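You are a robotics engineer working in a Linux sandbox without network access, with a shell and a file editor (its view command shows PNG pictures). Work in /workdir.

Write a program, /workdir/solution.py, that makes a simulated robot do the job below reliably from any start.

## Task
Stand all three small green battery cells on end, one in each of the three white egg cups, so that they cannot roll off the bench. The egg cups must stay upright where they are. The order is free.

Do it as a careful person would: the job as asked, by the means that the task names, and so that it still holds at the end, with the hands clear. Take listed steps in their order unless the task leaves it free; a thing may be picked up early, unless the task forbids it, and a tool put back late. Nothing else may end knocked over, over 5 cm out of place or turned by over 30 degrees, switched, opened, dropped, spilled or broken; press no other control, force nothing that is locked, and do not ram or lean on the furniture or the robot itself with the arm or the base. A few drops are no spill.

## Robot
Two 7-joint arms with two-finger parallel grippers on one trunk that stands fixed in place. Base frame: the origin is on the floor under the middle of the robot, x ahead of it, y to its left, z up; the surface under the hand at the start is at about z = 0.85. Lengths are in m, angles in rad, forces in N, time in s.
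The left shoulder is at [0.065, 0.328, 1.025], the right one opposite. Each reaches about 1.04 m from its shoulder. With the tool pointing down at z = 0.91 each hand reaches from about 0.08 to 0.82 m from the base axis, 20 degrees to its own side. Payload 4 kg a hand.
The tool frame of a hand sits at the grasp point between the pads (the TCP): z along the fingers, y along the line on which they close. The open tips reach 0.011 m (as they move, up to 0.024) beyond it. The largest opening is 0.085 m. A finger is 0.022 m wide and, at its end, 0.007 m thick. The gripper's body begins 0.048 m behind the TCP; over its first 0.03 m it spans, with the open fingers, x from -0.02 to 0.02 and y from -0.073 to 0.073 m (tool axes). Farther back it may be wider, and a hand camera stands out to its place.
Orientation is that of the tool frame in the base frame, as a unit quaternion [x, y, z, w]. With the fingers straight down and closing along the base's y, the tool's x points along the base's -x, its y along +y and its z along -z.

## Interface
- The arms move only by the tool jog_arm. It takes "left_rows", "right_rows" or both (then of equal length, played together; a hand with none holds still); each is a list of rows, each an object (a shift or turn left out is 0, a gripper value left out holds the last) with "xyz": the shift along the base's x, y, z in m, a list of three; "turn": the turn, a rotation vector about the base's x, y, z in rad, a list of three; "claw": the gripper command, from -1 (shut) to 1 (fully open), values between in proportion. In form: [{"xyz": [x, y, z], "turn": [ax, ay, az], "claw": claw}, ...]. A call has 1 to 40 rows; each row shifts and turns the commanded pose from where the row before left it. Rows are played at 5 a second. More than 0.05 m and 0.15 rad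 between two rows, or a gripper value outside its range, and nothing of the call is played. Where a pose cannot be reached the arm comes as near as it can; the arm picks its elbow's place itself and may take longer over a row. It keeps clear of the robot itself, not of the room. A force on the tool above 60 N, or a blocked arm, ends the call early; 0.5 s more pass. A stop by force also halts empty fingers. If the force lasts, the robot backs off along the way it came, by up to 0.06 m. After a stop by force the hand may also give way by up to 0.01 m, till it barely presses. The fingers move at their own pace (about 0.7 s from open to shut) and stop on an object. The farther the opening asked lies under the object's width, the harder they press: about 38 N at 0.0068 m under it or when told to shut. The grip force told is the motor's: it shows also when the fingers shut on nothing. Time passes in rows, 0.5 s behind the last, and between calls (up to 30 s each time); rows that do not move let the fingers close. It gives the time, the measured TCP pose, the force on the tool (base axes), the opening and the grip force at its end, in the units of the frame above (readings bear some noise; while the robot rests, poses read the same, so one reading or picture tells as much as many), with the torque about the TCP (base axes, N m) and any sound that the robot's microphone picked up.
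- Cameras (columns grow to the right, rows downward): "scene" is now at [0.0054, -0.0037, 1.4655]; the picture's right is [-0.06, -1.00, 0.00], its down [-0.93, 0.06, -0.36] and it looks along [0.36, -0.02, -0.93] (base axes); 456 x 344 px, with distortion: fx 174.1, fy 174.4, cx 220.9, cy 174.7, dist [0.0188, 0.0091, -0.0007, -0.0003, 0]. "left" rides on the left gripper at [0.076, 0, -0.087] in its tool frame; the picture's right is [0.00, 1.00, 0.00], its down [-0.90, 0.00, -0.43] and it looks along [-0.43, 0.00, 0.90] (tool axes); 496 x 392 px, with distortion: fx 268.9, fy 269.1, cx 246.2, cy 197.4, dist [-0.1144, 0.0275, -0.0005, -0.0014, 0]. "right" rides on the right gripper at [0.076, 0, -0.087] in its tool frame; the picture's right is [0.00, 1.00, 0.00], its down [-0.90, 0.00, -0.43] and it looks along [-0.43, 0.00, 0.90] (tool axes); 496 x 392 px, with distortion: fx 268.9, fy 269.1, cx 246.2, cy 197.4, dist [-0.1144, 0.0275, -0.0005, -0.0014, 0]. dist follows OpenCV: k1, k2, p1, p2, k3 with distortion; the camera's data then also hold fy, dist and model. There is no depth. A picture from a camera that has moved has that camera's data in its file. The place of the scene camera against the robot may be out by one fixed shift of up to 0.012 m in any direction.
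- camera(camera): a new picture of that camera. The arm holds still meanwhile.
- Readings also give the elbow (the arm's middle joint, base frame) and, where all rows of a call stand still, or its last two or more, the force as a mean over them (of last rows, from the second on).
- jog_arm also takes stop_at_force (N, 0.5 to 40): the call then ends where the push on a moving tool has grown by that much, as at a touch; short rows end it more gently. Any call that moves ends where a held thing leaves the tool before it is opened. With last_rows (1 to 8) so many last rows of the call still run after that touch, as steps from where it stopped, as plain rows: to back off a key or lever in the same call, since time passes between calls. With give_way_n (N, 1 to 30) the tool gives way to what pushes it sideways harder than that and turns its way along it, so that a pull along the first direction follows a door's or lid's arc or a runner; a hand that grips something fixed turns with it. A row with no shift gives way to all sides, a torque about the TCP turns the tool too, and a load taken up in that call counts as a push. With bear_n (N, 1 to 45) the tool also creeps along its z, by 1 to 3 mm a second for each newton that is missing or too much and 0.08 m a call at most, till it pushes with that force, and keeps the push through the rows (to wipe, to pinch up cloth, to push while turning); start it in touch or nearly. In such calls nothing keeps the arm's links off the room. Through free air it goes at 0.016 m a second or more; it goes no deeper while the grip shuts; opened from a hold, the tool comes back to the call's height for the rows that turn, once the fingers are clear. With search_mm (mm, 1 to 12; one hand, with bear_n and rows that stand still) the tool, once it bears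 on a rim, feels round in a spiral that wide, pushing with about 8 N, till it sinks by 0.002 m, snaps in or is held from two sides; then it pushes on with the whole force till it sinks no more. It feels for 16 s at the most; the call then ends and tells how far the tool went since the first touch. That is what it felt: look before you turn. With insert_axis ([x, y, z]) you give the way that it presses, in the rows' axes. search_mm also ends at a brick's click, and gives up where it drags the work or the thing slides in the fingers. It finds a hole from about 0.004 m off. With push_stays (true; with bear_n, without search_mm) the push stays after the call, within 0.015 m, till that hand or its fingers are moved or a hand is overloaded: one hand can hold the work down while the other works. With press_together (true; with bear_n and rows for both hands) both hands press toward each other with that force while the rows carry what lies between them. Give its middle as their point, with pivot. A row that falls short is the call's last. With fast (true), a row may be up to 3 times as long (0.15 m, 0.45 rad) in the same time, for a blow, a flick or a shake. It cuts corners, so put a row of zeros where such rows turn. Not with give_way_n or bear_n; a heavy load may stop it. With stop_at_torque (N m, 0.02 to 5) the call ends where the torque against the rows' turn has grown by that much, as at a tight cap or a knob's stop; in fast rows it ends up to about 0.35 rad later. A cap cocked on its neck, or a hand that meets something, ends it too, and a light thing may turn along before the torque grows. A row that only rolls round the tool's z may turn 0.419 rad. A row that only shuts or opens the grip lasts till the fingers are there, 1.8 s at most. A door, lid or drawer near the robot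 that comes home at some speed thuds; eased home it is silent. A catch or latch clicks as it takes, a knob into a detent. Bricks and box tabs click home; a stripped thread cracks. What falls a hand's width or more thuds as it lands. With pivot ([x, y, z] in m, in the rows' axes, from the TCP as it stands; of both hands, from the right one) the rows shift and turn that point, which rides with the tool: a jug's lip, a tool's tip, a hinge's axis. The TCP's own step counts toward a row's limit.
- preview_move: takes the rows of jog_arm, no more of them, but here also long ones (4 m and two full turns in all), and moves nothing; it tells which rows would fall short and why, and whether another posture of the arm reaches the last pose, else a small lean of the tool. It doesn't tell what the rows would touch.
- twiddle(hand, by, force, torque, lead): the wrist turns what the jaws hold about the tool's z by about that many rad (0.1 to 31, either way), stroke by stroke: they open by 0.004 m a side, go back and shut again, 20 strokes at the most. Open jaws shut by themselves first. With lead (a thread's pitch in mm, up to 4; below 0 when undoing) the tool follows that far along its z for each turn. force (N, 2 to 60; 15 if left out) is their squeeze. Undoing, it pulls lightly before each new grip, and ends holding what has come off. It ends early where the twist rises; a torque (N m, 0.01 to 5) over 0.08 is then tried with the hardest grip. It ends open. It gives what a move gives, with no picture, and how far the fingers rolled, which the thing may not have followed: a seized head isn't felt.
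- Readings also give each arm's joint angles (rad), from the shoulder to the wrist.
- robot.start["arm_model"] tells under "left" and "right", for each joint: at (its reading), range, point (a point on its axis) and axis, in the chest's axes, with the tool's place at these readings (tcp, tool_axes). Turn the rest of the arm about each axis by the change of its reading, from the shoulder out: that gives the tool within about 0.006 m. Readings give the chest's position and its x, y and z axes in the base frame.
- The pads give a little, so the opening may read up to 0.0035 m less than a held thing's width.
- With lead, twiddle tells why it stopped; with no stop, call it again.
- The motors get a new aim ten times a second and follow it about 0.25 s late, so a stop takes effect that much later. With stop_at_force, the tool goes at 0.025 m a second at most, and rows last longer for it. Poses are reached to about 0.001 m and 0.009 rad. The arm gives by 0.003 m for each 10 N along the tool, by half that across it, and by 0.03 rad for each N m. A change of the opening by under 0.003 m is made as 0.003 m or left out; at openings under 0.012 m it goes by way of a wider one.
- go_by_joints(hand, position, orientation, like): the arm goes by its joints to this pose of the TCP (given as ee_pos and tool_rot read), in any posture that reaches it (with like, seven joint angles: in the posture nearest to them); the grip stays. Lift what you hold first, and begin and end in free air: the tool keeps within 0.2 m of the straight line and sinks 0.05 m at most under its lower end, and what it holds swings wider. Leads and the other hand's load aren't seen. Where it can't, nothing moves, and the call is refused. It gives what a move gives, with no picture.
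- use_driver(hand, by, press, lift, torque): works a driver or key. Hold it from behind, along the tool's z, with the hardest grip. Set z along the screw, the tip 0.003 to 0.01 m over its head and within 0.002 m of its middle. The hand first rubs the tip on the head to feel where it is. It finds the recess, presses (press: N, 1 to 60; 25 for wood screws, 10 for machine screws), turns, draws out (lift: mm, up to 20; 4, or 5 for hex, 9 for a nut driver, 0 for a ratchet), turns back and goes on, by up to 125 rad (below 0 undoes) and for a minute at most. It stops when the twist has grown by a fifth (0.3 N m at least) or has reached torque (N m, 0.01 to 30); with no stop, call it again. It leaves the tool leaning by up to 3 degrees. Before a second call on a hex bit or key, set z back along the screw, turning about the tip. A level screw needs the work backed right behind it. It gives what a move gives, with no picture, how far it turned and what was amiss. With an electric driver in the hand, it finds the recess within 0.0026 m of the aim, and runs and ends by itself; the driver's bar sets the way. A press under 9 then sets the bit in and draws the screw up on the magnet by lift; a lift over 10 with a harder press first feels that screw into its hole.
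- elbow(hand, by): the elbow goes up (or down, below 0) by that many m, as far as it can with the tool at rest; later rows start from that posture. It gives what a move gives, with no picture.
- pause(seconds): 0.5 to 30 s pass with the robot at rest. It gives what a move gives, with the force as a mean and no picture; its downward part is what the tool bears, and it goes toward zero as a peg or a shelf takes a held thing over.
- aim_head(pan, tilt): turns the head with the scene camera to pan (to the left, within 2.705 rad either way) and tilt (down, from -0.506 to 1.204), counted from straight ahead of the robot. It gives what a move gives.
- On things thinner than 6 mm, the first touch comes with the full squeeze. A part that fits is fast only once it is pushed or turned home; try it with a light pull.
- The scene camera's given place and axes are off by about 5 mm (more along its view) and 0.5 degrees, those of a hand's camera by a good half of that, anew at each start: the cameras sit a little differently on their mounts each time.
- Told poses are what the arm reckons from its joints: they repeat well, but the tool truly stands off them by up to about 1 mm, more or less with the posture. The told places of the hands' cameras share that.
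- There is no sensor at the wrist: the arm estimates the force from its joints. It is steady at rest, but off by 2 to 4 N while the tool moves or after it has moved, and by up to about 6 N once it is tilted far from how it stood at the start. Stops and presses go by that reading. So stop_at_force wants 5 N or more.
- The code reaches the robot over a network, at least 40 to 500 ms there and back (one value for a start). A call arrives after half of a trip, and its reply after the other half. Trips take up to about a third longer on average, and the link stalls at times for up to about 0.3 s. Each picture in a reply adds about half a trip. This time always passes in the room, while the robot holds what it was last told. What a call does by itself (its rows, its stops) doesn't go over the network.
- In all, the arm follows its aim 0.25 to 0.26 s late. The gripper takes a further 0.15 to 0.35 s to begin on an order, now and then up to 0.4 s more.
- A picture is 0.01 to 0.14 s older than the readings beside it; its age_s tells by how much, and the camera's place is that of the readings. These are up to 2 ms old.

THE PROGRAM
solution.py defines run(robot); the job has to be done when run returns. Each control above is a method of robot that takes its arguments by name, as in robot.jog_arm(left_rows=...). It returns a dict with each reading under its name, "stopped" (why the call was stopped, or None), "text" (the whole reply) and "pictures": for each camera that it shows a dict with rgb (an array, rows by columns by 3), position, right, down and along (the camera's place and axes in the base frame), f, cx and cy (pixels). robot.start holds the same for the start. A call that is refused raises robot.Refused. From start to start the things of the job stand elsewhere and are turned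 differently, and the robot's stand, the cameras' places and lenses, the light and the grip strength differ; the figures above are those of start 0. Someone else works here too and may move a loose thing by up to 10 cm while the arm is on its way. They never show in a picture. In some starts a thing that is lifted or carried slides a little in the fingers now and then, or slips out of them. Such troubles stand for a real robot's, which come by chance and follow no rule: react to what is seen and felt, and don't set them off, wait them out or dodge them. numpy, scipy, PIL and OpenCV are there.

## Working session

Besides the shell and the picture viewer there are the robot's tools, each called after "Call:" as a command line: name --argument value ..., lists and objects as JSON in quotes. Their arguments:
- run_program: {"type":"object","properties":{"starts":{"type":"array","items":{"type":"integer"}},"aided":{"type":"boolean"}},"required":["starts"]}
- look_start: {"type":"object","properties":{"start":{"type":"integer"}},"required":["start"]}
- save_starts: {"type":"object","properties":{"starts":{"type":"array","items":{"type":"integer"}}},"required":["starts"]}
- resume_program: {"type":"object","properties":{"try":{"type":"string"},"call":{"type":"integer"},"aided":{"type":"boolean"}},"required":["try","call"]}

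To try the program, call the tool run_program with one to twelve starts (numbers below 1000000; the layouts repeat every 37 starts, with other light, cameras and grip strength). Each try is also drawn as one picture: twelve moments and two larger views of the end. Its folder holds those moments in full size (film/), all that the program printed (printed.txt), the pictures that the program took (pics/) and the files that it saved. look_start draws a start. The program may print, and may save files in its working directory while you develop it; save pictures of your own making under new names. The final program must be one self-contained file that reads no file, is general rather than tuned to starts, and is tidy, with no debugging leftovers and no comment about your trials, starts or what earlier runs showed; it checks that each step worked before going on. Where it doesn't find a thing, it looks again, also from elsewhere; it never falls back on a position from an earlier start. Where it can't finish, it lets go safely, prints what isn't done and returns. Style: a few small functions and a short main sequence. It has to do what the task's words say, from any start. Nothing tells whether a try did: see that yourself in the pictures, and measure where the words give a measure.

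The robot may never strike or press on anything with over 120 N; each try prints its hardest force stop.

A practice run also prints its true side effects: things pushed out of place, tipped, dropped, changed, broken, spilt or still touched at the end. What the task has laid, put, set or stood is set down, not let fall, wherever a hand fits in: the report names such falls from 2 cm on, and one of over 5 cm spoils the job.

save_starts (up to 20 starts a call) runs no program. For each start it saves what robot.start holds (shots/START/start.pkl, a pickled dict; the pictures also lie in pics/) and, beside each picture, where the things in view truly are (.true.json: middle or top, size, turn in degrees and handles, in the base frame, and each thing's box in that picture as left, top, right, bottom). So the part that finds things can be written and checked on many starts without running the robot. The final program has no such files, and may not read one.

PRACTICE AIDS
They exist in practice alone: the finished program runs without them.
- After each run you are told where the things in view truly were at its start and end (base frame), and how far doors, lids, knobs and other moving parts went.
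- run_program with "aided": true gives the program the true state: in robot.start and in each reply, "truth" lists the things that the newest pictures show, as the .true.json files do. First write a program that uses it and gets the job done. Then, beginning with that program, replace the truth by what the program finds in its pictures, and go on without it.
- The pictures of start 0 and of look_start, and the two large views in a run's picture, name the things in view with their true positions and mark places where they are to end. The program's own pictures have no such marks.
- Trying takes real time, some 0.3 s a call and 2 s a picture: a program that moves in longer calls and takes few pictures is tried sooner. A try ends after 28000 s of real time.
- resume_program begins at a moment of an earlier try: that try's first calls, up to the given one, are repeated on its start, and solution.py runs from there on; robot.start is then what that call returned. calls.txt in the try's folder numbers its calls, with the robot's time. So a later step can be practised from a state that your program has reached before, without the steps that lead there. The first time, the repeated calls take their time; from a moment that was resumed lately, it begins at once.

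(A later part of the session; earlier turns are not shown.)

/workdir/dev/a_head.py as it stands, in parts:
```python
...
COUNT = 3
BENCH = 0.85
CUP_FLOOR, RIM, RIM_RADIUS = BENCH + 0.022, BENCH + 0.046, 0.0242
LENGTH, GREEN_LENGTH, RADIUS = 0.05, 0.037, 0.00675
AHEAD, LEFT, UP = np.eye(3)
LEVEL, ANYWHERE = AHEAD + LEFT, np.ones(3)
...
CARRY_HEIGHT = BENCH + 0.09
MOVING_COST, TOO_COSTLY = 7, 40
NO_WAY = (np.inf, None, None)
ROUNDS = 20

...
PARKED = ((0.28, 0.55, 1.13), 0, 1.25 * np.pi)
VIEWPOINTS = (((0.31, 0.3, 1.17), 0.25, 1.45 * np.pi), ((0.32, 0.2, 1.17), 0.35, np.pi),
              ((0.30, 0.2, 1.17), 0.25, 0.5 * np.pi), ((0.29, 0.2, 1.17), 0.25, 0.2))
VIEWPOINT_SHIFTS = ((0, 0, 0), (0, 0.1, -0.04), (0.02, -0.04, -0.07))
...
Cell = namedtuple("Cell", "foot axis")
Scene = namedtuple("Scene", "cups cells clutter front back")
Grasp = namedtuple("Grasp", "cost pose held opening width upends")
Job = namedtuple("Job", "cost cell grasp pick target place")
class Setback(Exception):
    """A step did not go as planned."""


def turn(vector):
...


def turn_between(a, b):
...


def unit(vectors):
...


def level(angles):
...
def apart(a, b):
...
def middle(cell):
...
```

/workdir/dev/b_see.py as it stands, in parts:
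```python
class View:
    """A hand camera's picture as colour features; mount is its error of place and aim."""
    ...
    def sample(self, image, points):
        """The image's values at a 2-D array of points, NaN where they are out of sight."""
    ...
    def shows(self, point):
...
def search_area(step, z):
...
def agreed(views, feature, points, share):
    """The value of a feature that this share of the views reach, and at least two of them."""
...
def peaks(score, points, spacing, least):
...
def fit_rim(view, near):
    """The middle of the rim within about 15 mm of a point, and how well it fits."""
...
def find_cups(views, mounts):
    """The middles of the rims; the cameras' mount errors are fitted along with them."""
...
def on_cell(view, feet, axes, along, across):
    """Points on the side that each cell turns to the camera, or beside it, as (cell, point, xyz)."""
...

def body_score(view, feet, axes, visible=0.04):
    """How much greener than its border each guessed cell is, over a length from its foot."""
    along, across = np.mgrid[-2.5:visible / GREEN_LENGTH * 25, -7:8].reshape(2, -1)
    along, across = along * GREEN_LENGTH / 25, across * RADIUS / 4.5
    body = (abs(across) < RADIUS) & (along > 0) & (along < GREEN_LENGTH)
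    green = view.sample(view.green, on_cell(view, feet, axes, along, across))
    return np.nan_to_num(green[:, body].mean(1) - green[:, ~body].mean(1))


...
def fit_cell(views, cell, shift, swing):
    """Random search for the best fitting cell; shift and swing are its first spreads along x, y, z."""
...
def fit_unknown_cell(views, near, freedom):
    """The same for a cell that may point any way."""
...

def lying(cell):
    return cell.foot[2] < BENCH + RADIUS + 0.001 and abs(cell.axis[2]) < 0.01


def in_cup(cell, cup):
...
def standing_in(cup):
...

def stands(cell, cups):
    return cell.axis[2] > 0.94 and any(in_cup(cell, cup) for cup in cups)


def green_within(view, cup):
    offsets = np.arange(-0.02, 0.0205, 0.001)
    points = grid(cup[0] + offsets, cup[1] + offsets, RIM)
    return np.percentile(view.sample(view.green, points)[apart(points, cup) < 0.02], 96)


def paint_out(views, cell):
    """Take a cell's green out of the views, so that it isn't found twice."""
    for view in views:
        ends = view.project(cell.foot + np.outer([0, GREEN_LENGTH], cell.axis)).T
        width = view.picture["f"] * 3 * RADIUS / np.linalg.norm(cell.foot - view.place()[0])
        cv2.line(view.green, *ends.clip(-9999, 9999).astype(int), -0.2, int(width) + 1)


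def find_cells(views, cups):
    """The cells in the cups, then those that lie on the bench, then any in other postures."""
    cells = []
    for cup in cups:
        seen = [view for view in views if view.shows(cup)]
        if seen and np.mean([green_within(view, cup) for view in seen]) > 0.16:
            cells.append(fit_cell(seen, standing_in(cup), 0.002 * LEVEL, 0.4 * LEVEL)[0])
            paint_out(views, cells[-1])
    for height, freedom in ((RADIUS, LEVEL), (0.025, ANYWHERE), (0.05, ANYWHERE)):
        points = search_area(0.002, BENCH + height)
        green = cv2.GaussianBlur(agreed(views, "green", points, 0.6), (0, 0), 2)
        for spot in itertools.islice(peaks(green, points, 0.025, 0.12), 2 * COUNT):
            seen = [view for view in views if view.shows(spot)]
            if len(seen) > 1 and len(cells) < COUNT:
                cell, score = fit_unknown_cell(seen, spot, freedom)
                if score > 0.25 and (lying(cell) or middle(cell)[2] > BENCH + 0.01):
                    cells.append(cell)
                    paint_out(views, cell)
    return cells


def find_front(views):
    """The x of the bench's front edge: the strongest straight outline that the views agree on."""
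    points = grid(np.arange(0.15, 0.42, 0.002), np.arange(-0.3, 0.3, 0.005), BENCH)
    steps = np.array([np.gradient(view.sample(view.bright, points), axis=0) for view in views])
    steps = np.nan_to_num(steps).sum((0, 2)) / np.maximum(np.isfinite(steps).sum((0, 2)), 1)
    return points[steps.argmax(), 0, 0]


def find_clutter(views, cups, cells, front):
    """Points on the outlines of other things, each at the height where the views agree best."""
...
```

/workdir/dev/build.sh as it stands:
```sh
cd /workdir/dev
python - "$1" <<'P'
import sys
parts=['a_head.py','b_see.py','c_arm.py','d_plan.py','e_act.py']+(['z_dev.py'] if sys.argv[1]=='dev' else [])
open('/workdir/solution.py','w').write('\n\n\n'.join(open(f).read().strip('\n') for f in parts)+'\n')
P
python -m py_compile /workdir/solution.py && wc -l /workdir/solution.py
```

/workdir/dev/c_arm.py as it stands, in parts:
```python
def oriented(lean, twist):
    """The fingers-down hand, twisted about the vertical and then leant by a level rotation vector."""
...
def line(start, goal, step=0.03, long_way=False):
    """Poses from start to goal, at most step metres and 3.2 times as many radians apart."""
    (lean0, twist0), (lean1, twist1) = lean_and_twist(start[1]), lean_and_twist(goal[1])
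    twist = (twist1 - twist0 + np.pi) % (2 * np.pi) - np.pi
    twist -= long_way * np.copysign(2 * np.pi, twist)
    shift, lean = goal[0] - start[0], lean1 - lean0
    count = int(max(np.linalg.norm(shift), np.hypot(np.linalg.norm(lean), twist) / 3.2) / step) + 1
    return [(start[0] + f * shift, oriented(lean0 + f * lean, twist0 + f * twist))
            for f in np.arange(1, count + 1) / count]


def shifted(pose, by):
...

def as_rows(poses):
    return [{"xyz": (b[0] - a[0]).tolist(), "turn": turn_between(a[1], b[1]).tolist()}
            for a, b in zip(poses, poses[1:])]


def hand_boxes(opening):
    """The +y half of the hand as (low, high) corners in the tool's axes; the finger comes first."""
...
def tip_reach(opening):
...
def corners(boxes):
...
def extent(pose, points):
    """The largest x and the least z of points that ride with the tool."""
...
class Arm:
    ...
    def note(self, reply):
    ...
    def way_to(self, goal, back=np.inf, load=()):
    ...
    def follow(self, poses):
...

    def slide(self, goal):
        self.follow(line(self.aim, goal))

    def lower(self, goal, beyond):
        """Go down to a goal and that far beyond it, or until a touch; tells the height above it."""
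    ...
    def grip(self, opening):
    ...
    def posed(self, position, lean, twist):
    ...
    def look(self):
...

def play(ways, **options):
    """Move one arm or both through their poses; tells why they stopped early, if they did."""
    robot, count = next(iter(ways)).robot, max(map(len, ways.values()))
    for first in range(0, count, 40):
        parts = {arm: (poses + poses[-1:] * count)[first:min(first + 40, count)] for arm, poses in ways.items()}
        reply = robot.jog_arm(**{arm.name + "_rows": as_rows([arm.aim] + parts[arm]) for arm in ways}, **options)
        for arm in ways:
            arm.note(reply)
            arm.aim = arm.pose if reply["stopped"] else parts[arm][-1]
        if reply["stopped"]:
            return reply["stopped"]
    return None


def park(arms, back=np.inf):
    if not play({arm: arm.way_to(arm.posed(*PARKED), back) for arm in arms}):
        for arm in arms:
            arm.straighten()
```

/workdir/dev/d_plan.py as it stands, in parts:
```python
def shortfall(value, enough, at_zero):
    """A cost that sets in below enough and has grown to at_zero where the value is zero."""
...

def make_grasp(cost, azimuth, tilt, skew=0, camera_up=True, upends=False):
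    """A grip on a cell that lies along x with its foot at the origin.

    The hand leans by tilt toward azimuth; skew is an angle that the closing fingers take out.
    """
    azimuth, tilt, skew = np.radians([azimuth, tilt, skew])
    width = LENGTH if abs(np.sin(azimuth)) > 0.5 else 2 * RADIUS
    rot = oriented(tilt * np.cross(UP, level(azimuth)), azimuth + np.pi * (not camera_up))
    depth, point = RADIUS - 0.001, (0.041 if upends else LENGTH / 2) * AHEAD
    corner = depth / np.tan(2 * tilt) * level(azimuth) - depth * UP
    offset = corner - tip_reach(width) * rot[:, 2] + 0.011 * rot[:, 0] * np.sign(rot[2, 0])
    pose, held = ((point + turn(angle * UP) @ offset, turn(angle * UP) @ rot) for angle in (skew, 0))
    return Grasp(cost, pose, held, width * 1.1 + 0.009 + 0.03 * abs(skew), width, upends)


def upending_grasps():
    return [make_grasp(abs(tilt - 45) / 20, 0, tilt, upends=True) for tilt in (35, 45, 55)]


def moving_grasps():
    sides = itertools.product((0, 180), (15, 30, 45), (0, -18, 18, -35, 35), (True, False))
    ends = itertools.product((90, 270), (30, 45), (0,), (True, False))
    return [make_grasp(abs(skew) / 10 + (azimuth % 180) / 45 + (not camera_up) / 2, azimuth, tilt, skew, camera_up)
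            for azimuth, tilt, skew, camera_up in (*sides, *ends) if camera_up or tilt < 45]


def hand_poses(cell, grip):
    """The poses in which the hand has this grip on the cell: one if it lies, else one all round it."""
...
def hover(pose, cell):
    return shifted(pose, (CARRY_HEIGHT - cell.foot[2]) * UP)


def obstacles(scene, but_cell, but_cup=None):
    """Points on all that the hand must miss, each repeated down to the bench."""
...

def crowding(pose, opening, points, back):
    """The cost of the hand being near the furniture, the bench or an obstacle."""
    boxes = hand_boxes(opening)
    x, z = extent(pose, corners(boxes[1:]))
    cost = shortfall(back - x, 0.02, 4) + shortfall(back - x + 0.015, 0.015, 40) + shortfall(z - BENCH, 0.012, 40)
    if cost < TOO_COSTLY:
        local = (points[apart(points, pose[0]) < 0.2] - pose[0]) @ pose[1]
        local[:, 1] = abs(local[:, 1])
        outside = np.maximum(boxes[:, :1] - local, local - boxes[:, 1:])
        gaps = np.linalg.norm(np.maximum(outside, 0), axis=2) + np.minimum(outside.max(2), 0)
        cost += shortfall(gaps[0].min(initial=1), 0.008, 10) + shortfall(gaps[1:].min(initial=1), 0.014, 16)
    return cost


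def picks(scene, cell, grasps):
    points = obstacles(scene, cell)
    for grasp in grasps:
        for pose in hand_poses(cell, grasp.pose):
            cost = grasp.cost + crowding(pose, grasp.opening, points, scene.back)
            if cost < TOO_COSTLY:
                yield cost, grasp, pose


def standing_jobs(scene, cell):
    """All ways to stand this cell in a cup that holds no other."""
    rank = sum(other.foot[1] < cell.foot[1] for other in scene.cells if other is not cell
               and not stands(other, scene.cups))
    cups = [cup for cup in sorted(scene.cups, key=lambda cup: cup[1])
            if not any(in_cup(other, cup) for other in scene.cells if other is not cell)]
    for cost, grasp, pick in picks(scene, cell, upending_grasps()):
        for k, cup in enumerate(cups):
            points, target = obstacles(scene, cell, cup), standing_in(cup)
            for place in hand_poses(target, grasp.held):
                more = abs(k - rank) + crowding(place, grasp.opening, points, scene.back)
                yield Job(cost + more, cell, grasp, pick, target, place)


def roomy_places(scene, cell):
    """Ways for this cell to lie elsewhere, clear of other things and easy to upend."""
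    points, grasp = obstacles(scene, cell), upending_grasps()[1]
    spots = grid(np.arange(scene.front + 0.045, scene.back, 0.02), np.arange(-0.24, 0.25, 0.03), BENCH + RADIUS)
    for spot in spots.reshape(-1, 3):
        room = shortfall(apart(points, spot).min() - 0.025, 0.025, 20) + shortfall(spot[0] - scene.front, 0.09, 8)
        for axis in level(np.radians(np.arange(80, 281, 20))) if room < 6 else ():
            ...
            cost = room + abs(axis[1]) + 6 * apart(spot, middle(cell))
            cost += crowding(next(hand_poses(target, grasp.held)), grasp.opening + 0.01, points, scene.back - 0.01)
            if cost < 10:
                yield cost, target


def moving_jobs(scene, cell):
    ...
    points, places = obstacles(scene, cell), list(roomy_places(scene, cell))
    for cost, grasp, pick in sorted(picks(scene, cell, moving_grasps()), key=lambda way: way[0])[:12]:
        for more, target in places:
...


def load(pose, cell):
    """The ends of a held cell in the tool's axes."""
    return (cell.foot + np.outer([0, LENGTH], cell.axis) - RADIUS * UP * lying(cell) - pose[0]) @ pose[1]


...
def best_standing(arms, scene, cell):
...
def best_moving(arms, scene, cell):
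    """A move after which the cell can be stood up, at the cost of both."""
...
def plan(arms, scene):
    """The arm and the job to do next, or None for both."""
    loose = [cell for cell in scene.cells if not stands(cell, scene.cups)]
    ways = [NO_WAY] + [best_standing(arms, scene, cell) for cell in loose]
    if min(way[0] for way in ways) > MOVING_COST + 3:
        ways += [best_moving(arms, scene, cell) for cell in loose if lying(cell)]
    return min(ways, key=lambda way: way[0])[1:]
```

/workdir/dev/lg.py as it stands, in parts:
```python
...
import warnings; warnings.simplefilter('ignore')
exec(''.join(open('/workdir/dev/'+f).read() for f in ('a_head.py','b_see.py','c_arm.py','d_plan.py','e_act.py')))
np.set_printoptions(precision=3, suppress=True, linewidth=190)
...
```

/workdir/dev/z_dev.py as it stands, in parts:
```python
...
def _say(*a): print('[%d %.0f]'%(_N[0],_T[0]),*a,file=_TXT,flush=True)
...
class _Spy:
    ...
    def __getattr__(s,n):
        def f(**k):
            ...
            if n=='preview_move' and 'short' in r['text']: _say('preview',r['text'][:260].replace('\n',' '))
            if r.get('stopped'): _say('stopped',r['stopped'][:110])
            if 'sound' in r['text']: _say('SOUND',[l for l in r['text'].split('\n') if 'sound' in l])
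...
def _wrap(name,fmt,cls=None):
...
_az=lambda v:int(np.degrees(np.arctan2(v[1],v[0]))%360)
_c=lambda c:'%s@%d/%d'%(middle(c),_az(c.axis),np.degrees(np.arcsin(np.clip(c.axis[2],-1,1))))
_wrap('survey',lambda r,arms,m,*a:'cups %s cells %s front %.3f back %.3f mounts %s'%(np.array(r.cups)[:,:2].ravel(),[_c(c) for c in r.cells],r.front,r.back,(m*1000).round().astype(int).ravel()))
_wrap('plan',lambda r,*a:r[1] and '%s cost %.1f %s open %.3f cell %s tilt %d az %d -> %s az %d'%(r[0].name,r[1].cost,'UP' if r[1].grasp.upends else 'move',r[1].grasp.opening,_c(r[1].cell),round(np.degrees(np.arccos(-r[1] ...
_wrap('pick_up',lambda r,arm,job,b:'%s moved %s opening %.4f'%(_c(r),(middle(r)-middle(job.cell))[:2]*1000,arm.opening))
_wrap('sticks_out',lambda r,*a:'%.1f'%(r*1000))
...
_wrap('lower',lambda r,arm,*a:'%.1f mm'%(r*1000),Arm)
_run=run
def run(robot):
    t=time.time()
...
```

View /workdir/dev/m.png

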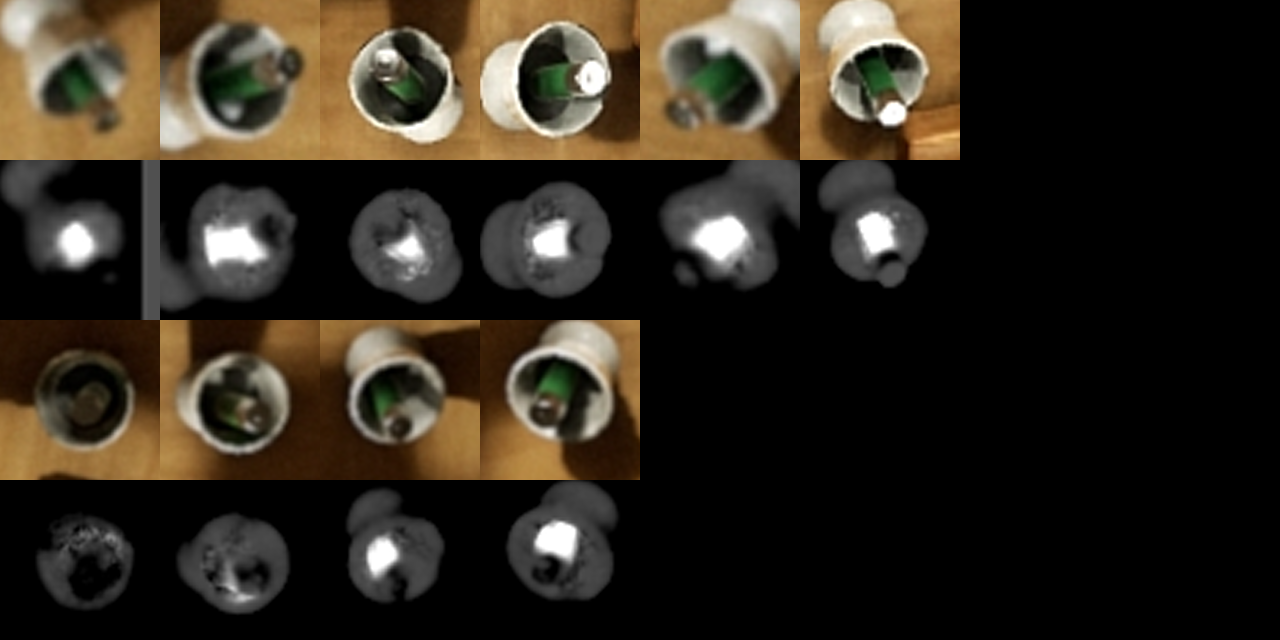

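```bash
cd /workdir/dev; mkdir -p old7; cp a_head.py b_see.py c_arm.py d_plan.py e_act.py z_dev.py old7/; python - <<'E'
import re
def sub(f,a,b):
    s=open(f).read(); assert s.count(a)==1,(f,a,s.count(a)); open(f,'w').write(s.replace(a,b))
def fn(f,name,new):
    s=open(f).read(); m=re.search(r'^def %s\(.*?(?=^def |^class |\Z)'%name,s,re.S|re.M); assert m,name
    open(f,'w').write(s[:m.start()]+(new.strip('\n')+'\n\n\n' if new else '')+s[m.end():])
# head
sub('a_head.py','Scene = namedtuple("Scene", "cups cells clutter front back")','Scene = namedtuple("Scene", "cups cells clutter front back failed")')
sub('a_head.py','"cost pose held opening width upends"','"cost pose held opening width"')
sub('a_head.py','ROUNDS = 20','ROUNDS, MOST_SETBACKS = 24, 10')
# seeing
fn('b_see.py','body_score','''
def body_score(view, feet, axes, above=0):
    """How much greener than its border each guessed cell is, as far as it lies above a height."""
    along, across = np.mgrid[-2.5:27, -7:8].reshape(2, -1) * [[GREEN_LENGTH / 25], [RADIUS / 4.5]]
    body = (abs(across) < RADIUS) & (along > 0) & (along < GREEN_LENGTH)
    green = view.sample(view.green, on_cell(view, feet, axes, along, across))
    counts = feet[:, 2:] + along * axes[:, 2:] > above
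    inner, outer = ((green * part).sum(1) / part.sum(1) for part in (counts & body, counts & ~body))
    return np.nan_to_num(inner - outer)
''')
sub('b_see.py','''def lying(cell):''','''def fit_loose_cell(views, near):
    """The same for a cell that lies flat on the bench, unless it clearly doesn't."""
    flat = fit_unknown_cell(views, np.r_[near[:2], BENCH + RADIUS], LEVEL)
    free = fit_unknown_cell(views, near, ANYWHERE)
    return free if free[1] > flat[1] + 0.08 and middle(free[0])[2] > BENCH + 0.009 else flat


def lying(cell):''')
fn('b_see.py','stands','''
def stands(cell, cups):
    return abs(cell.axis[2]) > 0.99 and any(in_cup(cell, cup) for cup in cups)


def postures_in(cup):
    """The ways in which a cell can stand in a cup or lean on its rim, with either end up."""
    for way in level(np.arange(36) * np.pi / 18):
        rests = [(standing_in(cup).foot + out * way, UP) for out in (0.001, 0.003, 0.005, 0.007)]
        for tilt in np.radians([22, 28, 34, 40, 46]):
            axis = np.sin(tilt) * way + np.cos(tilt) * UP
            at_rim = cup + (RIM_RADIUS - 0.0015 - RADIUS / axis[2]) * way
            rests.append((at_rim - (RIM - CUP_FLOOR - RADIUS * np.sin(tilt)) / axis[2] * axis, axis))
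        for low, axis in rests:
            yield from (Cell(low, axis), Cell(low + LENGTH * axis, -axis))


def fit_in_cup(views, cup):
    """The posture that fits best where the cup's wall doesn't hide the cell."""
    feet, axes = np.array(list(postures_in(cup))).transpose(1, 0, 2)
    best = np.argmax(sum(body_score(view, feet, axes, RIM - 0.01) for view in views))
    return Cell(feet[best], axes[best])
''')
fn('b_see.py','find_cells','''
def find_cells(views, cups):
    """The cells in the cups, then those on the bench, then any on top of other things."""
    cells = []
    for cup in cups:
        seen = [view for view in views if view.shows(cup)]
        if seen and np.mean([green_within(view, cup) for view in seen]) > 0.16:
            cells.append(fit_in_cup(seen, cup))
            paint_out(views, cells[-1])
    for height in (RADIUS, 0.025, 0.05):
        points = search_area(0.002, BENCH + height)
        green = cv2.GaussianBlur(agreed(views, "green", points, 0.6), (0, 0), 2)
        for spot in itertools.islice(peaks(green, points, 0.025, 0.12), 2 * COUNT):
            seen = [view for view in views if view.shows(spot)]
            if len(seen) > 1 and len(cells) < COUNT:
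                cell, score = fit_loose_cell(seen, spot)
                if score > 0.25:
                    cells.append(cell)
                    paint_out(views, cell)
    return cells


def sticks_out(view, cell):
    """How much farther the foot of a held cell shows along its axis than expected."""
    along, across = np.mgrid[-0.02:0.02:0.00025, -0.004:0.0045:0.001]
    points = on_cell(view, cell.foot[None], cell.axis[None], along.ravel(), across.ravel())
    green = np.nan_to_num(view.sample(view.green, points)).clip(0.05).reshape(along.shape).mean(1)
    rises = ndimage.gaussian_filter1d(green, 4, order=1)
    return -along[rises.argmax(), 0] if rises.max() > 0.008 else np.inf
''')
# arm
sub('c_arm.py','np.hypot(np.linalg.norm(lean), twist) / 3.2','(np.linalg.norm(lean) + abs(twist)) / 3.2')
fn('c_arm.py','as_rows','''
def as_rows(poses):
    """Rows are played to 0.1 mm, so the poses are rounded to that, lest the errors add up."""
    return [{"xyz": (b[0].round(4) - a[0].round(4)).tolist(), "turn": turn_between(a[1], b[1]).tolist()}
            for a, b in zip(poses, poses[1:])]
''')
sub('c_arm.py','''    def slide(self, goal):
        self.follow(line(self.aim, goal))
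''','''    def slide(self, by):
        play({self: line(self.aim, shifted(self.aim, by))})
''')
fn('c_arm.py','play','''
def play(ways, **options):
    """Move one arm or both through their poses; tells why they stopped early, if they did."""
    robot, count = next(iter(ways)).robot, max(map(len, ways.values()))
    for first in range(0, count, 40):
        parts = {arm: (poses + poses[-1:] * count)[first:min(first + 40, count)] for arm, poses in ways.items()}
        try:
            reply = robot.jog_arm(**{arm.name + "_rows": as_rows([arm.aim] + parts[arm]) for arm in ways}, **options)
        except robot.Refused as refusal:
            return str(refusal)
        for arm in ways:
            arm.note(reply)
            arrived = not reply["stopped"] and alike(arm.pose, parts[arm][-1], 0.003, 0.03)
            arm.aim = parts[arm][-1] if arrived else arm.pose
        if reply["stopped"]:
            return reply["stopped"]
    return None
''')
sub('c_arm.py','''def as_rows(poses):''','''def alike(a, b, distance, angle):
    return np.linalg.norm(a[0] - b[0]) < distance and np.linalg.norm(turn_between(a[1], b[1])) < angle


def as_rows(poses):''')
# planning
fn('d_plan.py','make_grasp','''
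def make_grasp(cost, along, azimuth, tilt, skew=0, camera_up=True):
    """A grip this far along a cell that lies on the x axis with its foot at the origin.

    The hand leans by tilt toward azimuth; skew is an angle that the closing fingers take out.
    """
    azimuth, tilt, skew = np.radians([azimuth, tilt, skew])
    width = LENGTH if abs(np.sin(azimuth)) > 0.5 else 2 * RADIUS
    rot = oriented(tilt * np.cross(UP, level(azimuth)), azimuth + np.pi * (not camera_up))
    depth = RADIUS - 0.001
    corner = depth / np.tan(2 * tilt) * level(azimuth) - depth * UP
    offset = corner - tip_reach(width) * rot[:, 2] + 0.011 * rot[:, 0] * np.sign(rot[2, 0])
    pose, held = ((along * AHEAD + turn(angle * UP) @ offset, turn(angle * UP) @ rot) for angle in (skew, 0))
    return Grasp(cost, pose, held, width * 1.1 + 0.009 + 0.03 * abs(skew), width)
''')
fn('d_plan.py','upending_grasps','''
def end_grasps(silver=True):
    """Grips on the silver end, or on the foot, with the hand leaning away from the cell."""
    along, azimuth = (LENGTH - 0.009, 0) if silver else (0.009, 180)
    return [make_grasp(abs(tilt - 45) / 20, along, azimuth, tilt) for tilt in (35, 45, 55)]
''')
fn('d_plan.py','moving_grasps','''
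def moving_grasps(cell):
    if abs(cell.axis[2]) > 0.3:
        return end_grasps(cell.axis[2] > 0)
    sides = itertools.product((0, 180), (15, 30, 45), (0, -18, 18, -35, 35), (True, False))
    ends = itertools.product((90, 270), (30, 45), (0,), (True, False))
    middles = [make_grasp(abs(skew) / 10 + (azimuth % 180) / 45 + (not camera_up) / 2, LENGTH / 2,
                          azimuth, tilt, skew, camera_up)
               for azimuth, tilt, skew, camera_up in (*sides, *ends) if camera_up or tilt < 45]
    return middles + [grasp._replace(cost=2) for grasp in end_grasps(True) + end_grasps(False)]
''')
fn('d_plan.py','crowding','''
def crowding(scene, pose, opening, points):
    """The cost of the hand being near the furniture, the bench or an obstacle, or where it failed before."""
    boxes = hand_boxes(opening)
    x, z = extent(pose, corners(boxes[1:]))
    cost = shortfall(scene.back - x, 0.02, 4) + shortfall(scene.back - x + 0.015, 0.015, 40)
    cost += shortfall(z - BENCH, 0.012, 40) + 5 * sum(alike(pose, other, 0.03, 0.3) for other in scene.failed)
    if cost < TOO_COSTLY:
        local = (points[apart(points, pose[0]) < 0.2] - pose[0]) @ pose[1]
        local[:, 1] = abs(local[:, 1])
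        outside = np.maximum(boxes[:, :1] - local, local - boxes[:, 1:])
        gaps = np.linalg.norm(np.maximum(outside, 0), axis=2) + np.minimum(outside.max(2), 0)
        cost += shortfall(gaps[0].min(initial=1), 0.008, 10) + shortfall(gaps[1:].min(initial=1), 0.014, 16)
    return cost
''')
fn('d_plan.py','picks','''
def picks(scene, cell, grasps):
    points, scene = obstacles(scene, cell), scene._replace(back=max(scene.back, middle(cell)[0] + 0.01))
    for grasp in grasps:
        for pose in hand_poses(cell, grasp.pose):
            cost = grasp.cost + crowding(scene, pose, grasp.opening, points)
            if cost < TOO_COSTLY:
                yield cost, grasp, pose
''')
sub('d_plan.py','picks(scene, cell, upending_grasps())','picks(scene, cell, end_grasps())')
sub('d_plan.py','''    cups = [cup for cup in sorted(scene.cups, key=lambda cup: cup[1])
            if not any(in_cup(other, cup) for other in scene.cells if other is not cell)]
''','''    cups = [cup for cup in sorted(scene.cups, key=lambda cup: cup[1])
            if not any(in_cup(other, cup) for other in scene.cells)]
''')
sub('d_plan.py','more = abs(k - rank) + crowding(place, grasp.opening, points, scene.back)','more = abs(k - rank) + crowding(scene, place, grasp.opening, points)')
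sub('d_plan.py','points, grasp = obstacles(scene, cell), upending_grasps()[1]','points, grasp, tighter = obstacles(scene, cell), end_grasps()[1], scene._replace(back=scene.back - 0.01)')
sub('d_plan.py','crowding(next(hand_poses(target, grasp.held)), grasp.opening + 0.01, points, scene.back - 0.01)','crowding(tighter, next(hand_poses(target, grasp.held)), grasp.opening + 0.01, points)')
sub('d_plan.py','moving_grasps()), key','moving_grasps(cell)), key')
sub('d_plan.py','crowding(place, grasp.opening, points, scene.back)','crowding(scene, place, grasp.opening, points)')
sub('d_plan.py','[best_standing(arms, scene, cell) for cell in loose]','[best_standing(arms, scene, cell) for cell in loose if lying(cell)]')
sub('d_plan.py','[best_moving(arms, scene, cell) for cell in loose if lying(cell)]','[best_moving(arms, scene, cell) for cell in loose]')
sub('d_plan.py','''def load(pose, cell):
    """The ends of a held cell in the tool's axes."""
    return (cell.foot + np.outer([0, LENGTH], cell.axis) - RADIUS * UP * lying(cell) - pose[0]) @ pose[1]''','''def load(pose, cell):
    """The ends of a held cell in the tool's axes."""
    return (cell.foot + np.outer([0, LENGTH], cell.axis) - pose[0]) @ pose[1]''')
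sub('d_plan.py','return shifted(pose, (CARRY_HEIGHT - cell.foot[2]) * UP)','''"""The pose above this one that has the cell's lower end at the carrying height."""
    return shifted(pose, (CARRY_HEIGHT - cell.foot[2] - min(0, LENGTH * cell.axis[2])) * UP)''')
E
cat > e_act.py <<'E'
def take_views(arms, shift):
    views = []
    for position, lean, twist in VIEWPOINTS:
        play({arm: arm.way_to(arm.posed(np.add(position, shift), lean, twist)) for arm in arms})
        views += [arm.look() for arm in arms]
    park(arms)
    return views


def survey(arms, mounts):
    """What is on the bench; looks again from elsewhere while something is missing.

    The bench is taken to be free of tall things as far back as cups and cells are seen on it.
    """
    taken = []
    for shift in VIEWPOINT_SHIFTS:
        taken += take_views(arms, shift)
        views = [View(view.picture, view.mount) for view in taken]
        mounts[:] = 0
        cups = find_cups(views, mounts)
        cells, front = find_cells(views, cups), find_front(views)
        if len(cups) == len(cells) == COUNT:
            break
    back = max([front] + [point[0] + 0.01 for point in cups + [middle(cell) for cell in cells]])
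    return Scene(cups, cells, find_clutter(views, cups, cells, front), front, back, [])


def carried_along(pose, before, after):
    """The pose that is to the cell after what this one is to the cell before."""
    rot = turn(np.cross(before.axis, after.axis))
    return after.foot + rot @ (pose[0] - before.foot), rot @ pose[1]


def holds(arm, grasp):
    return grasp.width - 0.004 < arm.opening < grasp.opening - 0.005


def in_hand(pose, ends):
    foot, top = pose[0] + ends @ pose[1].T
    return Cell(foot, unit(top - foot))


def look_again(arm, expected):
    """A lying cell as a look from close by shows it."""
    cell, score = fit_cell([arm.look()], expected, 0.004 * LEVEL, 0.15 * LEVEL)
    if score < 0.22 or apart(middle(cell), middle(expected)) > 0.012 or cell.axis @ expected.axis < 0.96:
        raise Setback("the cell is no longer where it was")
    return cell


def pick_up(arm, job, back):
    """Grip the cell; gives its ends in the tool's axes."""
    arm.grip(job.grasp.opening)
    arm.follow(arm.way_to(hover(job.pick, job.cell), back))
    cell = look_again(arm, job.cell) if lying(job.cell) else job.cell
    pick = carried_along(job.pick, job.cell, cell)
    arm.follow(line(arm.aim, hover(pick, cell)))
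    if arm.lower(pick, 0) > 0.003:
        raise Setback("the hand met something on its way down", pick)
    arm.grip(0)
    if not holds(arm, job.grasp):
        raise Setback("the fingers did not close on the cell", pick)
    return load(arm.pose, cell)


def aim_at_cup(arm, job, ends):
    """The pose that stands the held cell on the cup's floor, after a look at both."""
    view, ends = arm.look(), ends * (1, 0, 1)
    out = sticks_out(view, in_hand(arm.pose, ends))
    if not -0.006 < out < 0.012:
        raise Setback("the cell doesn't sit right in the fingers", job.place)
    rim, score = fit_rim(view, job.target.foot)
    if score < 0.25 or score > 0.6 and apart(rim, job.target.foot) > 0.008:
        raise Setback("the cup is no longer where it was", job.place)
    return carried_along(job.place, in_hand(job.place, ends + out * unit(ends[0] - ends[1])), job.target)


def deliver(arm, job, ends, back):
    """Take the gripped cell to its target and lower it until it touches."""
    arm.follow(line(arm.aim, hover(arm.aim, job.cell)))
    arm.follow(arm.way_to(hover(job.place, job.target), back, ends))
    if not holds(arm, job.grasp):
        raise Setback("the cell slipped out of the fingers")
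    if lying(job.target):
        arrived = arm.lower(job.place, 0) < 0.012
    else:
        place = aim_at_cup(arm, job, ends)
        arm.follow(line(arm.aim, hover(place, job.target)))
        arrived = -0.006 < arm.lower(place, 0.009) < 0.007
    if not arrived:
        raise Setback("the cell did not touch down at the height of its target", job.place)


def put_back(arm, job, pick, ends, back):
    """Lower a cell that can't be delivered onto the place that it came from."""
    arm.slide(max(0, CARRY_HEIGHT - extent(arm.aim, ends)[1]) * UP)
    play({arm: arm.way_to(hover(pick, job.cell), back, ends)})
    if holds(arm, job.grasp):
        arm.lower(shifted(arm.aim, (pick[0][2] - arm.aim[0][2]) * UP), 0)


def let_go(arm, job, back):
    """Open the fingers, rise until the whole hand is above the things on the bench, and park."""
    arm.grip(job.grasp.opening)
    arm.slide(max(0, CARRY_HEIGHT + 0.005 - extent(arm.aim, corners(hand_boxes(arm.opening)))[1]) * UP)
    park([arm], back)
    arm.grip(1)


def move_cell(arm, job, back):
    ends, pick = pick_up(arm, job, back), arm.aim
    try:
        deliver(arm, job, ends, back)
    except Setback:
        if holds(arm, job.grasp):
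            put_back(arm, job, pick, ends, back)
        raise


def do_next_job(arms, scene):
    arm, job = plan(arms, scene)
    if job is None:
        raise Setback("no free way to a cell and a cup was found")
    try:
        move_cell(arm, job, scene.back)
    finally:
        let_go(arm, job, scene.back)


def empty_cups(scene):
    return COUNT - sum(any(stands(cell, [cup]) for cell in scene.cells) for cup in scene.cups)


def run(robot):
    mounts = np.zeros((2, 6))
    arms = [Arm(robot, name, mount) for name, mount in zip(("left", "right"), mounts)]
    for arm in arms:
        arm.slide((PARKED[0][0] - arm.aim[0][0]) * AHEAD)
    park(arms)
    scene, setbacks = survey(arms, mounts), 0
    for _ in range(ROUNDS):
        if not empty_cups(scene) or setbacks == MOST_SETBACKS:
            break
        try:
            do_next_job(arms, scene)
        except Setback as setback:
            print("Trying again:", setback.args[0])
            scene.failed.extend(setback.args[1:])
            setbacks += 1
        scene = survey(arms, mounts)._replace(back=scene.back, failed=scene.failed)
    missing = empty_cups(scene)
    print(f"Not done: {missing} of the cups hold no standing cell." if missing else "All cells stand in their cups.")
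E
sed -i 's/"""A step did not go as planned."""/"""A step did not go as planned; holds the reason and any hand pose that is better avoided."""/' a_head.py
cat > t_meas.py <<'E'
from acc import *
np.set_printoptions(precision=2)
for f in sorted(glob.glob('cache/*.pkl')):
    S,H=pickle.load(open(f,'rb')); o=[]
    for e in H:
        pose,pic,tc=e['pick']; t=min(tc,key=lambda t:np.linalg.norm(t['centre']-pose[0])); ax=level(np.radians(t['yaw']-90))
        c=Cell(np.array(t['centre'])-LENGTH/2*ax,ax); ends=load(pose,c)*(1,0,1); r=[]
        for pose,pic,_ in (e['pick'],e['hover']):
            r.append(sticks_out(View(pic,e['M'][int(e['h']=='right')]),in_hand(pose,ends))*1000)
        v=View(pic,e['M'][int(e['h']=='right')]); cup=min(e['cups'],key=lambda c:apart(c,pose[0])); side=pose[1][:,1]
        o.append('%.1f/%.1f(%.2f)'%(*r,max(fit_rim(v,cup+s*side)[1] for s in (-.05,.05))))
    print(f[10:-4],' '.join(o))
E
export OMP_NUM_THREADS=1; python t_meas.py
```

```text
start0 -1.0/-1.3(0.20) -1.0/-2.5(0.18) -1.0/-1.0(0.21)
start9 -1.8/-0.5(0.19) -0.3/-0.5(0.23) 0.3/-1.8(0.21)
start1 -2.0/-2.7(0.20) -1.5/-1.0(0.21) -3.2/-1.5(0.10)
start12 -2.2/-2.5(0.18) -1.8/-2.7(0.24) -2.0/-2.2(0.25)
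start15 -2.7/-3.0(0.13) -0.5/-0.5(0.14) -1.8/-2.7(0.25) -1.8/-2.5(0.23) -1.0/-1.8(0.24) -2.0/-2.0(0.23)
start17 -3.8/-3.0(0.19) -3.0/-2.2(0.20) -2.5/-1.8(0.21) -2.2/-0.8(0.16)
start2 -2.0/-1.8(0.26)
start23 -2.0/-2.5(0.15)
start5 -2.5/-1.8(0.15) -3.0/-2.0(0.31) -2.7/-2.5(0.62) -2.7/-2.7(0.70)
start7 -3.5/-0.5(0.15) -2.0/-1.5(0.11) -2.0/-0.8(0.19)
```

```bash
cd /workdir/dev; sed -i 's/arrived = -0.006 < arm.lower(place, 0.009) < 0.007/arrived = -0.006 < arm.lower(place, 0.009) < 0.009/' e_act.py; cat > t_see.py <<'E'
from acc import *
def true_axis(t): 
    return level(np.radians(t['yaw']-90))
for f in sys.argv[1:]:
    S,H=pickle.load(open(f,'rb'))
    for s in S:
        V=[View(p,s['M'][int(h=='right')]) for h,p in s['pics']]; o=[]
        for cup in s['cups']:
            seen=[v for v in V if v.shows(cup)]; g=np.mean([green_within(v,cup) for v in seen])
            t=[t for t in s['tcells'] if apart(np.array(t['centre']),cup)<0.024 and t['centre'][2]>CUP_FLOOR]
            if t:
                feet,axes=np.array(list(postures_in(cup))).transpose(1,0,2); sc=np.mean([body_score(v,feet,axes,RIM-0.01) for v in seen],0); up=abs(axes[:,2])>.99
                b=sc.argmax(); o.append('C g%.2f up%.2f lean%.2f t%d/%d e%.0f'%(g,sc[up].max(),sc[~up].max(),t[0]['tilt'],np.degrees(np.arcsin(axes[b,2])),1000*np.linalg.norm(middle(Cell(feet[b],axes[b]))-t[0]['centre'])))
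            elif g>0.07: o.append('empty g%.2f'%g)
        for t in s['tcells']:
            p=np.array(t['centre'])
            if min(apart(p,c) for c in s['cups'])>0.024 or p[2]<CUP_FLOOR:
                seen=[v for v in V if v.shows(p)]
                a=fit_unknown_cell(seen,np.r_[p[:2],BENCH+RADIUS],LEVEL); b=fit_unknown_cell(seen,p,ANYWHERE)
                o.append('L %.2f%+.2f'%(a[1],b[1]-a[1])+(' z%.3f t%d'%(p[2],t['tilt']) if p[2]>0.858 else ''))
        print(f[10:-4],s['i'],' | '.join(o))
E
export OMP_NUM_THREADS=1; F=(cache/007*); (python t_see.py ${F[@]:0:3} > p0.txt & python t_see.py ${F[@]:3} > p1.txt; wait); cat p0.txt p1.txt
```

```text
start1 4 L 0.50+0.01 | L 0.44+0.08 | L 0.39+0.03
start1 31 L 0.50+0.00 | L 0.45+0.07 | L 0.47+0.01
start1 62 C g0.41 up0.24 lean0.18 t90/90 e3 | L 0.48+0.03 | L 0.46+0.06
start1 100 C g0.42 up0.23 lean0.17 t90/90 e3 | L 0.50+0.00 | L 0.47+0.04
start1 130 C g0.42 up0.24 lean0.18 t90/90 e3 | C g0.36 up0.19 lean0.19 t90/44 e9 | L 0.47+0.04
start1 169 C g0.42 up0.25 lean0.19 t90/90 e3 | C g0.36 up0.20 lean0.19 t90/90 e3 | L 0.46+0.00
start1 199 C g0.42 up0.25 lean0.18 t90/90 e2 | C g0.40 up0.26 lean0.25 t90/90 e4 | C g0.36 up0.20 lean0.20 t90/90 e2
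start12 6 L 0.48+0.00 | L 0.48+0.00 | L 0.48+0.03
start12 37 C g0.44 up0.27 lean0.23 t90/90 e1 | L 0.49+0.00 | L 0.48+0.00
start12 72 C g0.44 up0.29 lean0.24 t90/90 e1 | L 0.50+0.01 | L 0.48+0.00
start12 102 C g0.44 up0.27 lean0.24 t90/90 e1 | C g0.40 up0.27 lean0.24 t90/90 e1 | L 0.48+0.00
start12 133 C g0.44 up0.28 lean0.23 t90/90 e1 | C g0.40 up0.26 lean0.23 t90/90 e1 | L 0.50+0.04
start12 163 C g0.44 up0.27 lean0.24 t90/90 e2 | C g0.41 up0.25 lean0.23 t90/90 e1 | C g0.33 up0.19 lean0.19 t90/90 e0
start12 186 C g0.44 up0.27 lean0.23 t90/90 e1 | C g0.40 up0.24 lean0.24 t90/90 e1 | C g0.36 up0.21 lean0.21 t90/90 e1
start15 6 L 0.56+0.00 | L 0.55+0.01 | L 0.50+0.01
start15 39 C g0.36 up0.27 lean0.23 t90/90 e3 | L 0.54+0.01 | L 0.55+0.01
start15 84 C g0.35 up0.28 lean0.23 t90/90 e3 | L 0.55+0.00 | L 0.55+0.01
start15 124 C g0.36 up0.29 lean0.24 t90/90 e2 | L 0.55+0.00 | L 0.53+0.03
start15 154 C g0.36 up0.27 lean0.23 t90/90 e3 | C g0.40 up0.28 lean0.24 t90/90 e2 | L 0.54+0.01
start15 189 C g0.35 up0.26 lean0.23 t90/90 e1 | C g0.40 up0.27 lean0.25 t90/90 e2 | L 0.54+0.01
start15 220 C g0.36 up0.29 lean0.23 t90/90 e3 | C g0.40 up0.27 lean0.24 t90/90 e1 | L 0.53+0.02
start15 251 C g0.35 up0.28 lean0.23 t90/90 e3 | C g0.41 up0.29 lean0.25 t90/90 e1 | L 0.55+0.01
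start15 282 C g0.38 up0.29 lean0.25 t90/90 e3 | C g0.41 up0.27 lean0.23 t90/90 e2 | L 0.54+0.01
start15 313 C g0.36 up0.28 lean0.23 t90/90 e3 | C g0.40 up0.27 lean0.23 t90/90 e1 | L 0.54+0.01
start17 6 L 0.51+0.00 | L 0.53+0.01 | L 0.53+0.00
start17 45 L 0.44+0.05 | L 0.53+0.00 | L 0.54+0.00
start17 76 L 0.46+0.05 | L 0.52+0.01 | L 0.52+0.02
start17 107 L 0.46+0.04 | L 0.52+0.01 | L 0.53+0.01
start17 138 L 0.46+0.04 | L 0.53+0.00 | L 0.53+0.01
start17 169 L 0.44+0.05 | L 0.52+0.01 | L 0.53+0.01
start2 4 L 0.54+0.00 | L 0.53+0.01 | L 0.52+0.01
start2 36 C g0.25 up0.17 lean0.20 t90/55 e12 | L 0.54+0.00 | L 0.52+0.01
start2 76 C g0.26 up0.17 lean0.21 t90/55 e13 | L 0.54+0.00 | L 0.53+0.02
start23 4 L 0.57+0.00 | L 0.48+0.00 | L 0.42+0.02
start23 29 L 0.57+0.00 | L 0.45+0.00 | L 0.42+0.02
start23 62 C g0.42 up0.28 lean0.22 t90/90 e2 | L 0.58+0.00 | L 0.45+0.00
start5 6 L 0.54+0.02 | L 0.53+0.02 | L 0.46+0.01
start5 33 L 0.54+0.02 | L 0.48+0.03 | L 0.46+0.01
start5 76 L 0.54+0.02 | L 0.48+0.03 | L 0.50+0.03
start5 109 C g0.45 up0.29 lean0.25 t90/90 e2 | L 0.54+0.01 | L 0.49+0.02
start5 144 C g0.45 up0.29 lean0.25 t90/90 e1 | L 0.54+0.01 | L 0.50+0.02
start5 177 C g0.32 up0.22 lean0.17 t90/90 e1 | C g0.45 up0.29 lean0.26 t90/90 e2 | L 0.54+0.01
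start5 212 C g0.31 up0.21 lean0.17 t90/90 e1 | C g0.45 up0.29 lean0.25 t90/90 e1 | L 0.54+0.01
start5 242 C g0.30 up0.21 lean0.16 t90/90 e1 | C g0.45 up0.29 lean0.24 t90/90 e2 | L 0.47+0.01
start5 274 C g0.31 up0.21 lean0.17 t90/90 e0 | C g0.45 up0.29 lean0.25 t90/90 e1 | C g0.35 up0.23 lean0.22 t90/90 e1
start7 4 L 0.43+0.01 | L 0.47+0.03 | L 0.45+0.02
start7 34 C g0.42 up0.26 lean0.24 t90/90 e2 | L 0.43+0.01 | L 0.47+0.03
start7 69 C g0.40 up0.25 lean0.25 t90/90 e2 | L 0.43+0.00 | L 0.47+0.01
start7 99 C g0.44 up0.29 lean0.23 t90/90 e2 | C g0.41 up0.26 lean0.24 t90/90 e2 | L 0.43+0.00
start7 128 C g0.44 up0.29 lean0.23 t90/90 e2 | C g0.42 up0.27 lean0.25 t90/90 e2 | L 0.41+0.00
start7 160 C g0.39 up0.24 lean0.19 t90/90 e3 | C g0.44 up0.29 lean0.23 t90/90 e2 | C g0.41 up0.26 lean0.24 t90/90 e1
```

```bash
cd /workdir/dev; cat > t_cupfit.py <<'E'
from acc import *
np.set_printoptions(precision=2)
def sc_(view,feet,axes,above,lo,wo):
    along, across = np.mgrid[-2.5:27, -7:8].reshape(2, -1) * [[GREEN_LENGTH / 25], [RADIUS / 4.5]]
    body = (abs(across) < RADIUS) & (along > 0) & (along < GREEN_LENGTH)
    green = view.sample(view.green, on_cell(view, feet, axes, along, across)).clip(lo)
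    counts = feet[:, 2:] + along * axes[:, 2:] > above
    inner, outer = ((green * part).sum(1) / part.sum(1) for part in (counts & body, counts & ~body))
    return np.nan_to_num(inner - wo*outer)
VAR=[(RIM-a,lo,wo) for a in (0.01,0.003) for lo in (-9,0,0.1) for wo in (1,0)]
R=[];T=[];N=[]
for f in sorted(glob.glob('cache/*.pkl')):
    S,H=pickle.load(open(f,'rb'))
    for s in S:
        V=[View(p,s['M'][int(h=='right')]) for h,p in s['pics']]
        for cup in s['cups']:
            t=[t for t in s['tcells'] if apart(np.array(t['centre']),cup)<0.024 and t['centre'][2]>CUP_FLOOR]
            if not t: continue
            seen=[v for v in V if v.shows(cup)]
            feet,axes=np.array(list(postures_in(cup))).transpose(1,0,2); up=abs(axes[:,2])>.99; r=[]
            for var in VAR:
                sc=np.mean([sc_(v,feet,axes,*var) for v in seen],0); r.append(sc[up].max()-sc[~up].max())
            R.append(r); T.append(abs(abs(t[0]['tilt'])-90)<8); N.append((f[6:-4],s['i']))
R=np.array(R);T=np.array(T)
for k,var in enumerate(VAR): print('%.3f %s %s'%var,'upright',np.percentile(R[T,k],[0,5,50]),N[np.where(T,R[:,k],9).argmin()],'leaning',np.percentile(R[~T,k],[50,90,100]) if (~T).any() else '',T.sum(),(~T).sum())
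E
export OMP_NUM_THREADS=1; python t_cupfit.py
```

```text
0.886 -9 1 upright [-0.03 -0.01  0.05] ('007_start2', 36) leaning  183 0
0.886 -9 0 upright [-0.04  0.02  0.07] ('006_start9', 365) leaning  183 0
0.886 0 1 upright [-0.02 -0.    0.07] ('007_start2', 76) leaning  183 0
0.886 0 0 upright [-0.04  0.01  0.07] ('006_start9', 365) leaning  183 0
0.886 0.1 1 upright [-0.    0.01  0.06] ('007_start2', 76) leaning  183 0
0.886 0.1 0 upright [-0.04  0.01  0.05] ('006_start9', 365) leaning  183 0
0.893 -9 1 upright [-0.03 -0.    0.07] ('007_start2', 36) leaning  183 0
0.893 -9 0 upright [-0.02  0.02  0.1 ] ('006_start9', 365) leaning  183 0
0.893 0 1 upright [-0.02  0.01  0.08] ('007_start2', 36) leaning  183 0
0.893 0 0 upright [-0.02  0.02  0.09] ('006_start9', 365) leaning  183 0
0.893 0.1 1 upright [0.   0.02 0.07] ('007_start2', 36) leaning  183 0
0.893 0.1 0 upright [-0.02  0.01  0.07] ('006_start9', 365) leaning  183 0
```

```bash
cd /workdir/dev; python - <<'E'
def sub(f,a,b):
    s=open(f).read(); assert s.count(a)==1,(f,a,s.count(a)); open(f,'w').write(s.replace(a,b))
sub('b_see.py','''    green = view.sample(view.green, on_cell(view, feet, axes, along, across))
    counts''','''    green = view.sample(view.green, on_cell(view, feet, axes, along, across)).clip(least)
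    counts''')
sub('b_see.py','def body_score(view, feet, axes, above=0):','def body_score(view, feet, axes, above=0, least=-1):')
sub('b_see.py','body_score(view, feet, axes, RIM - 0.01)','body_score(view, feet, axes, RIM - 0.003, 0.1)')
sub('z_dev.py',"'UP' if r[1].grasp.upends else 'move'","'move' if lying(r[1].target) else 'UP'")
sub('z_dev.py',"_wrap('pick_up',lambda r,arm,job,b:'%s moved %s opening %.4f'%(_c(r),(middle(r)-middle(job.cell))[:2]*1000,arm.opening))","_wrap('pick_up',lambda r,arm,job,b:'ends %s opening %.4f'%((r*1000).round().astype(int).ravel(),arm.opening))")
sub('z_dev.py',"if r.get('stopped'): _say('stopped',r['stopped'][:110])","if r.get('stopped') and 'as much as was asked' not in r['stopped']: _say('stopped',r['stopped'][:110])")
sub('z_dev.py',"""_wrap('survey',lambda r,arms,m,*a:'cups %s cells %s front %.3f back %.3f mounts %s'%(np.array(r.cups)[:,:2].ravel(),[_c(c) for c in r.cells],r.front,r.back,(m*1000).round().astype(int).ravel()))""",
"""def _true():
    T={}
    for l in [l for l in _LOG if l[0]=='camera'][-8:]:
        for t in l[2].get('truth',[]):
            if 'cell' in t['name']: T[tuple(t['centre'])]=t
    return T
def _ct(c):
    T=_true()
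    if not T: return _c(c)
    k=min(T,key=lambda k:np.linalg.norm(k-middle(c))); e=np.linalg.norm(k-middle(c))*1000
    return _c(c)+'(e%.0f t%d)'%(e,T[k]['tilt'])
_wrap('survey',lambda r,arms,m,*a:' '.join(_ct(c) for c in r.cells)+('' if len(r.cups)==3 else ' CUPS %d'%len(r.cups))+('' if len(r.cells)==3 else ' TRUE %s'%[(k,t['tilt']) for k,t in _true().items()]))""")
sub('z_dev.py',"_c=lambda c:'%s@%d/%d'%(middle(c),","_c=lambda c:'%s@%d/%d'%(','.join('%.0f'%v for v in middle(c)*1000),")
sub('z_dev.py',"_run=run\n","_print=print\ndef print(*a,**k):\n    if not k: _say('PRINT',*a)\n    _print(*a,**k)\n_run=run\n")
s=open('build.sh').read().replace("(['z_dev.py'] if sys.argv[1]=='dev' else [])","{'dev':['z_dev.py'],'exp':['y_exp.py','z_dev.py'],'final':[]}[sys.argv[1]]")
open('build.sh','w').write(s)
E
cat > y_exp.py <<'E'
_deliver=deliver; _K=[0]; _R=np.random.default_rng()
MODES=['tilt','drop','carry']
def deliver(arm, job, ends, back):
    if lying(job.target) or _K[0]>=len(MODES): return _deliver(arm,job,ends,back)
    mode=MODES[_K[0]]; _K[0]+=1; _say('EXPERIMENT',mode)
    arm.follow(line(arm.aim, hover(arm.aim, job.cell)))
    way=arm.way_to(hover(job.place, job.target), back, ends)
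    if mode=='carry':
        arm.follow(way[:_R.integers(1,len(way))]); arm.grip(job.grasp.opening); return
    arm.follow(way)
    place=aim_at_cup(arm,job,ends)
    if mode=='drop':
        arm.follow(line(arm.aim,shifted(hover(place,job.target),_R.normal(size=3)*0.004*LEVEL))); arm.grip(job.grasp.opening); return
    r=turn(0.35*level(_R.uniform(0,6.28))); m=middle(job.target)-0.01*UP
    place=(m+r@(place[0]-m),r@place[1])
    arm.follow(line(arm.aim,hover(place,job.target))); arm.lower(shifted(place,0.005*UP),0)
E
cd ..; bash dev/build.sh exp
```

```text
929 /workdir/solution.py
```

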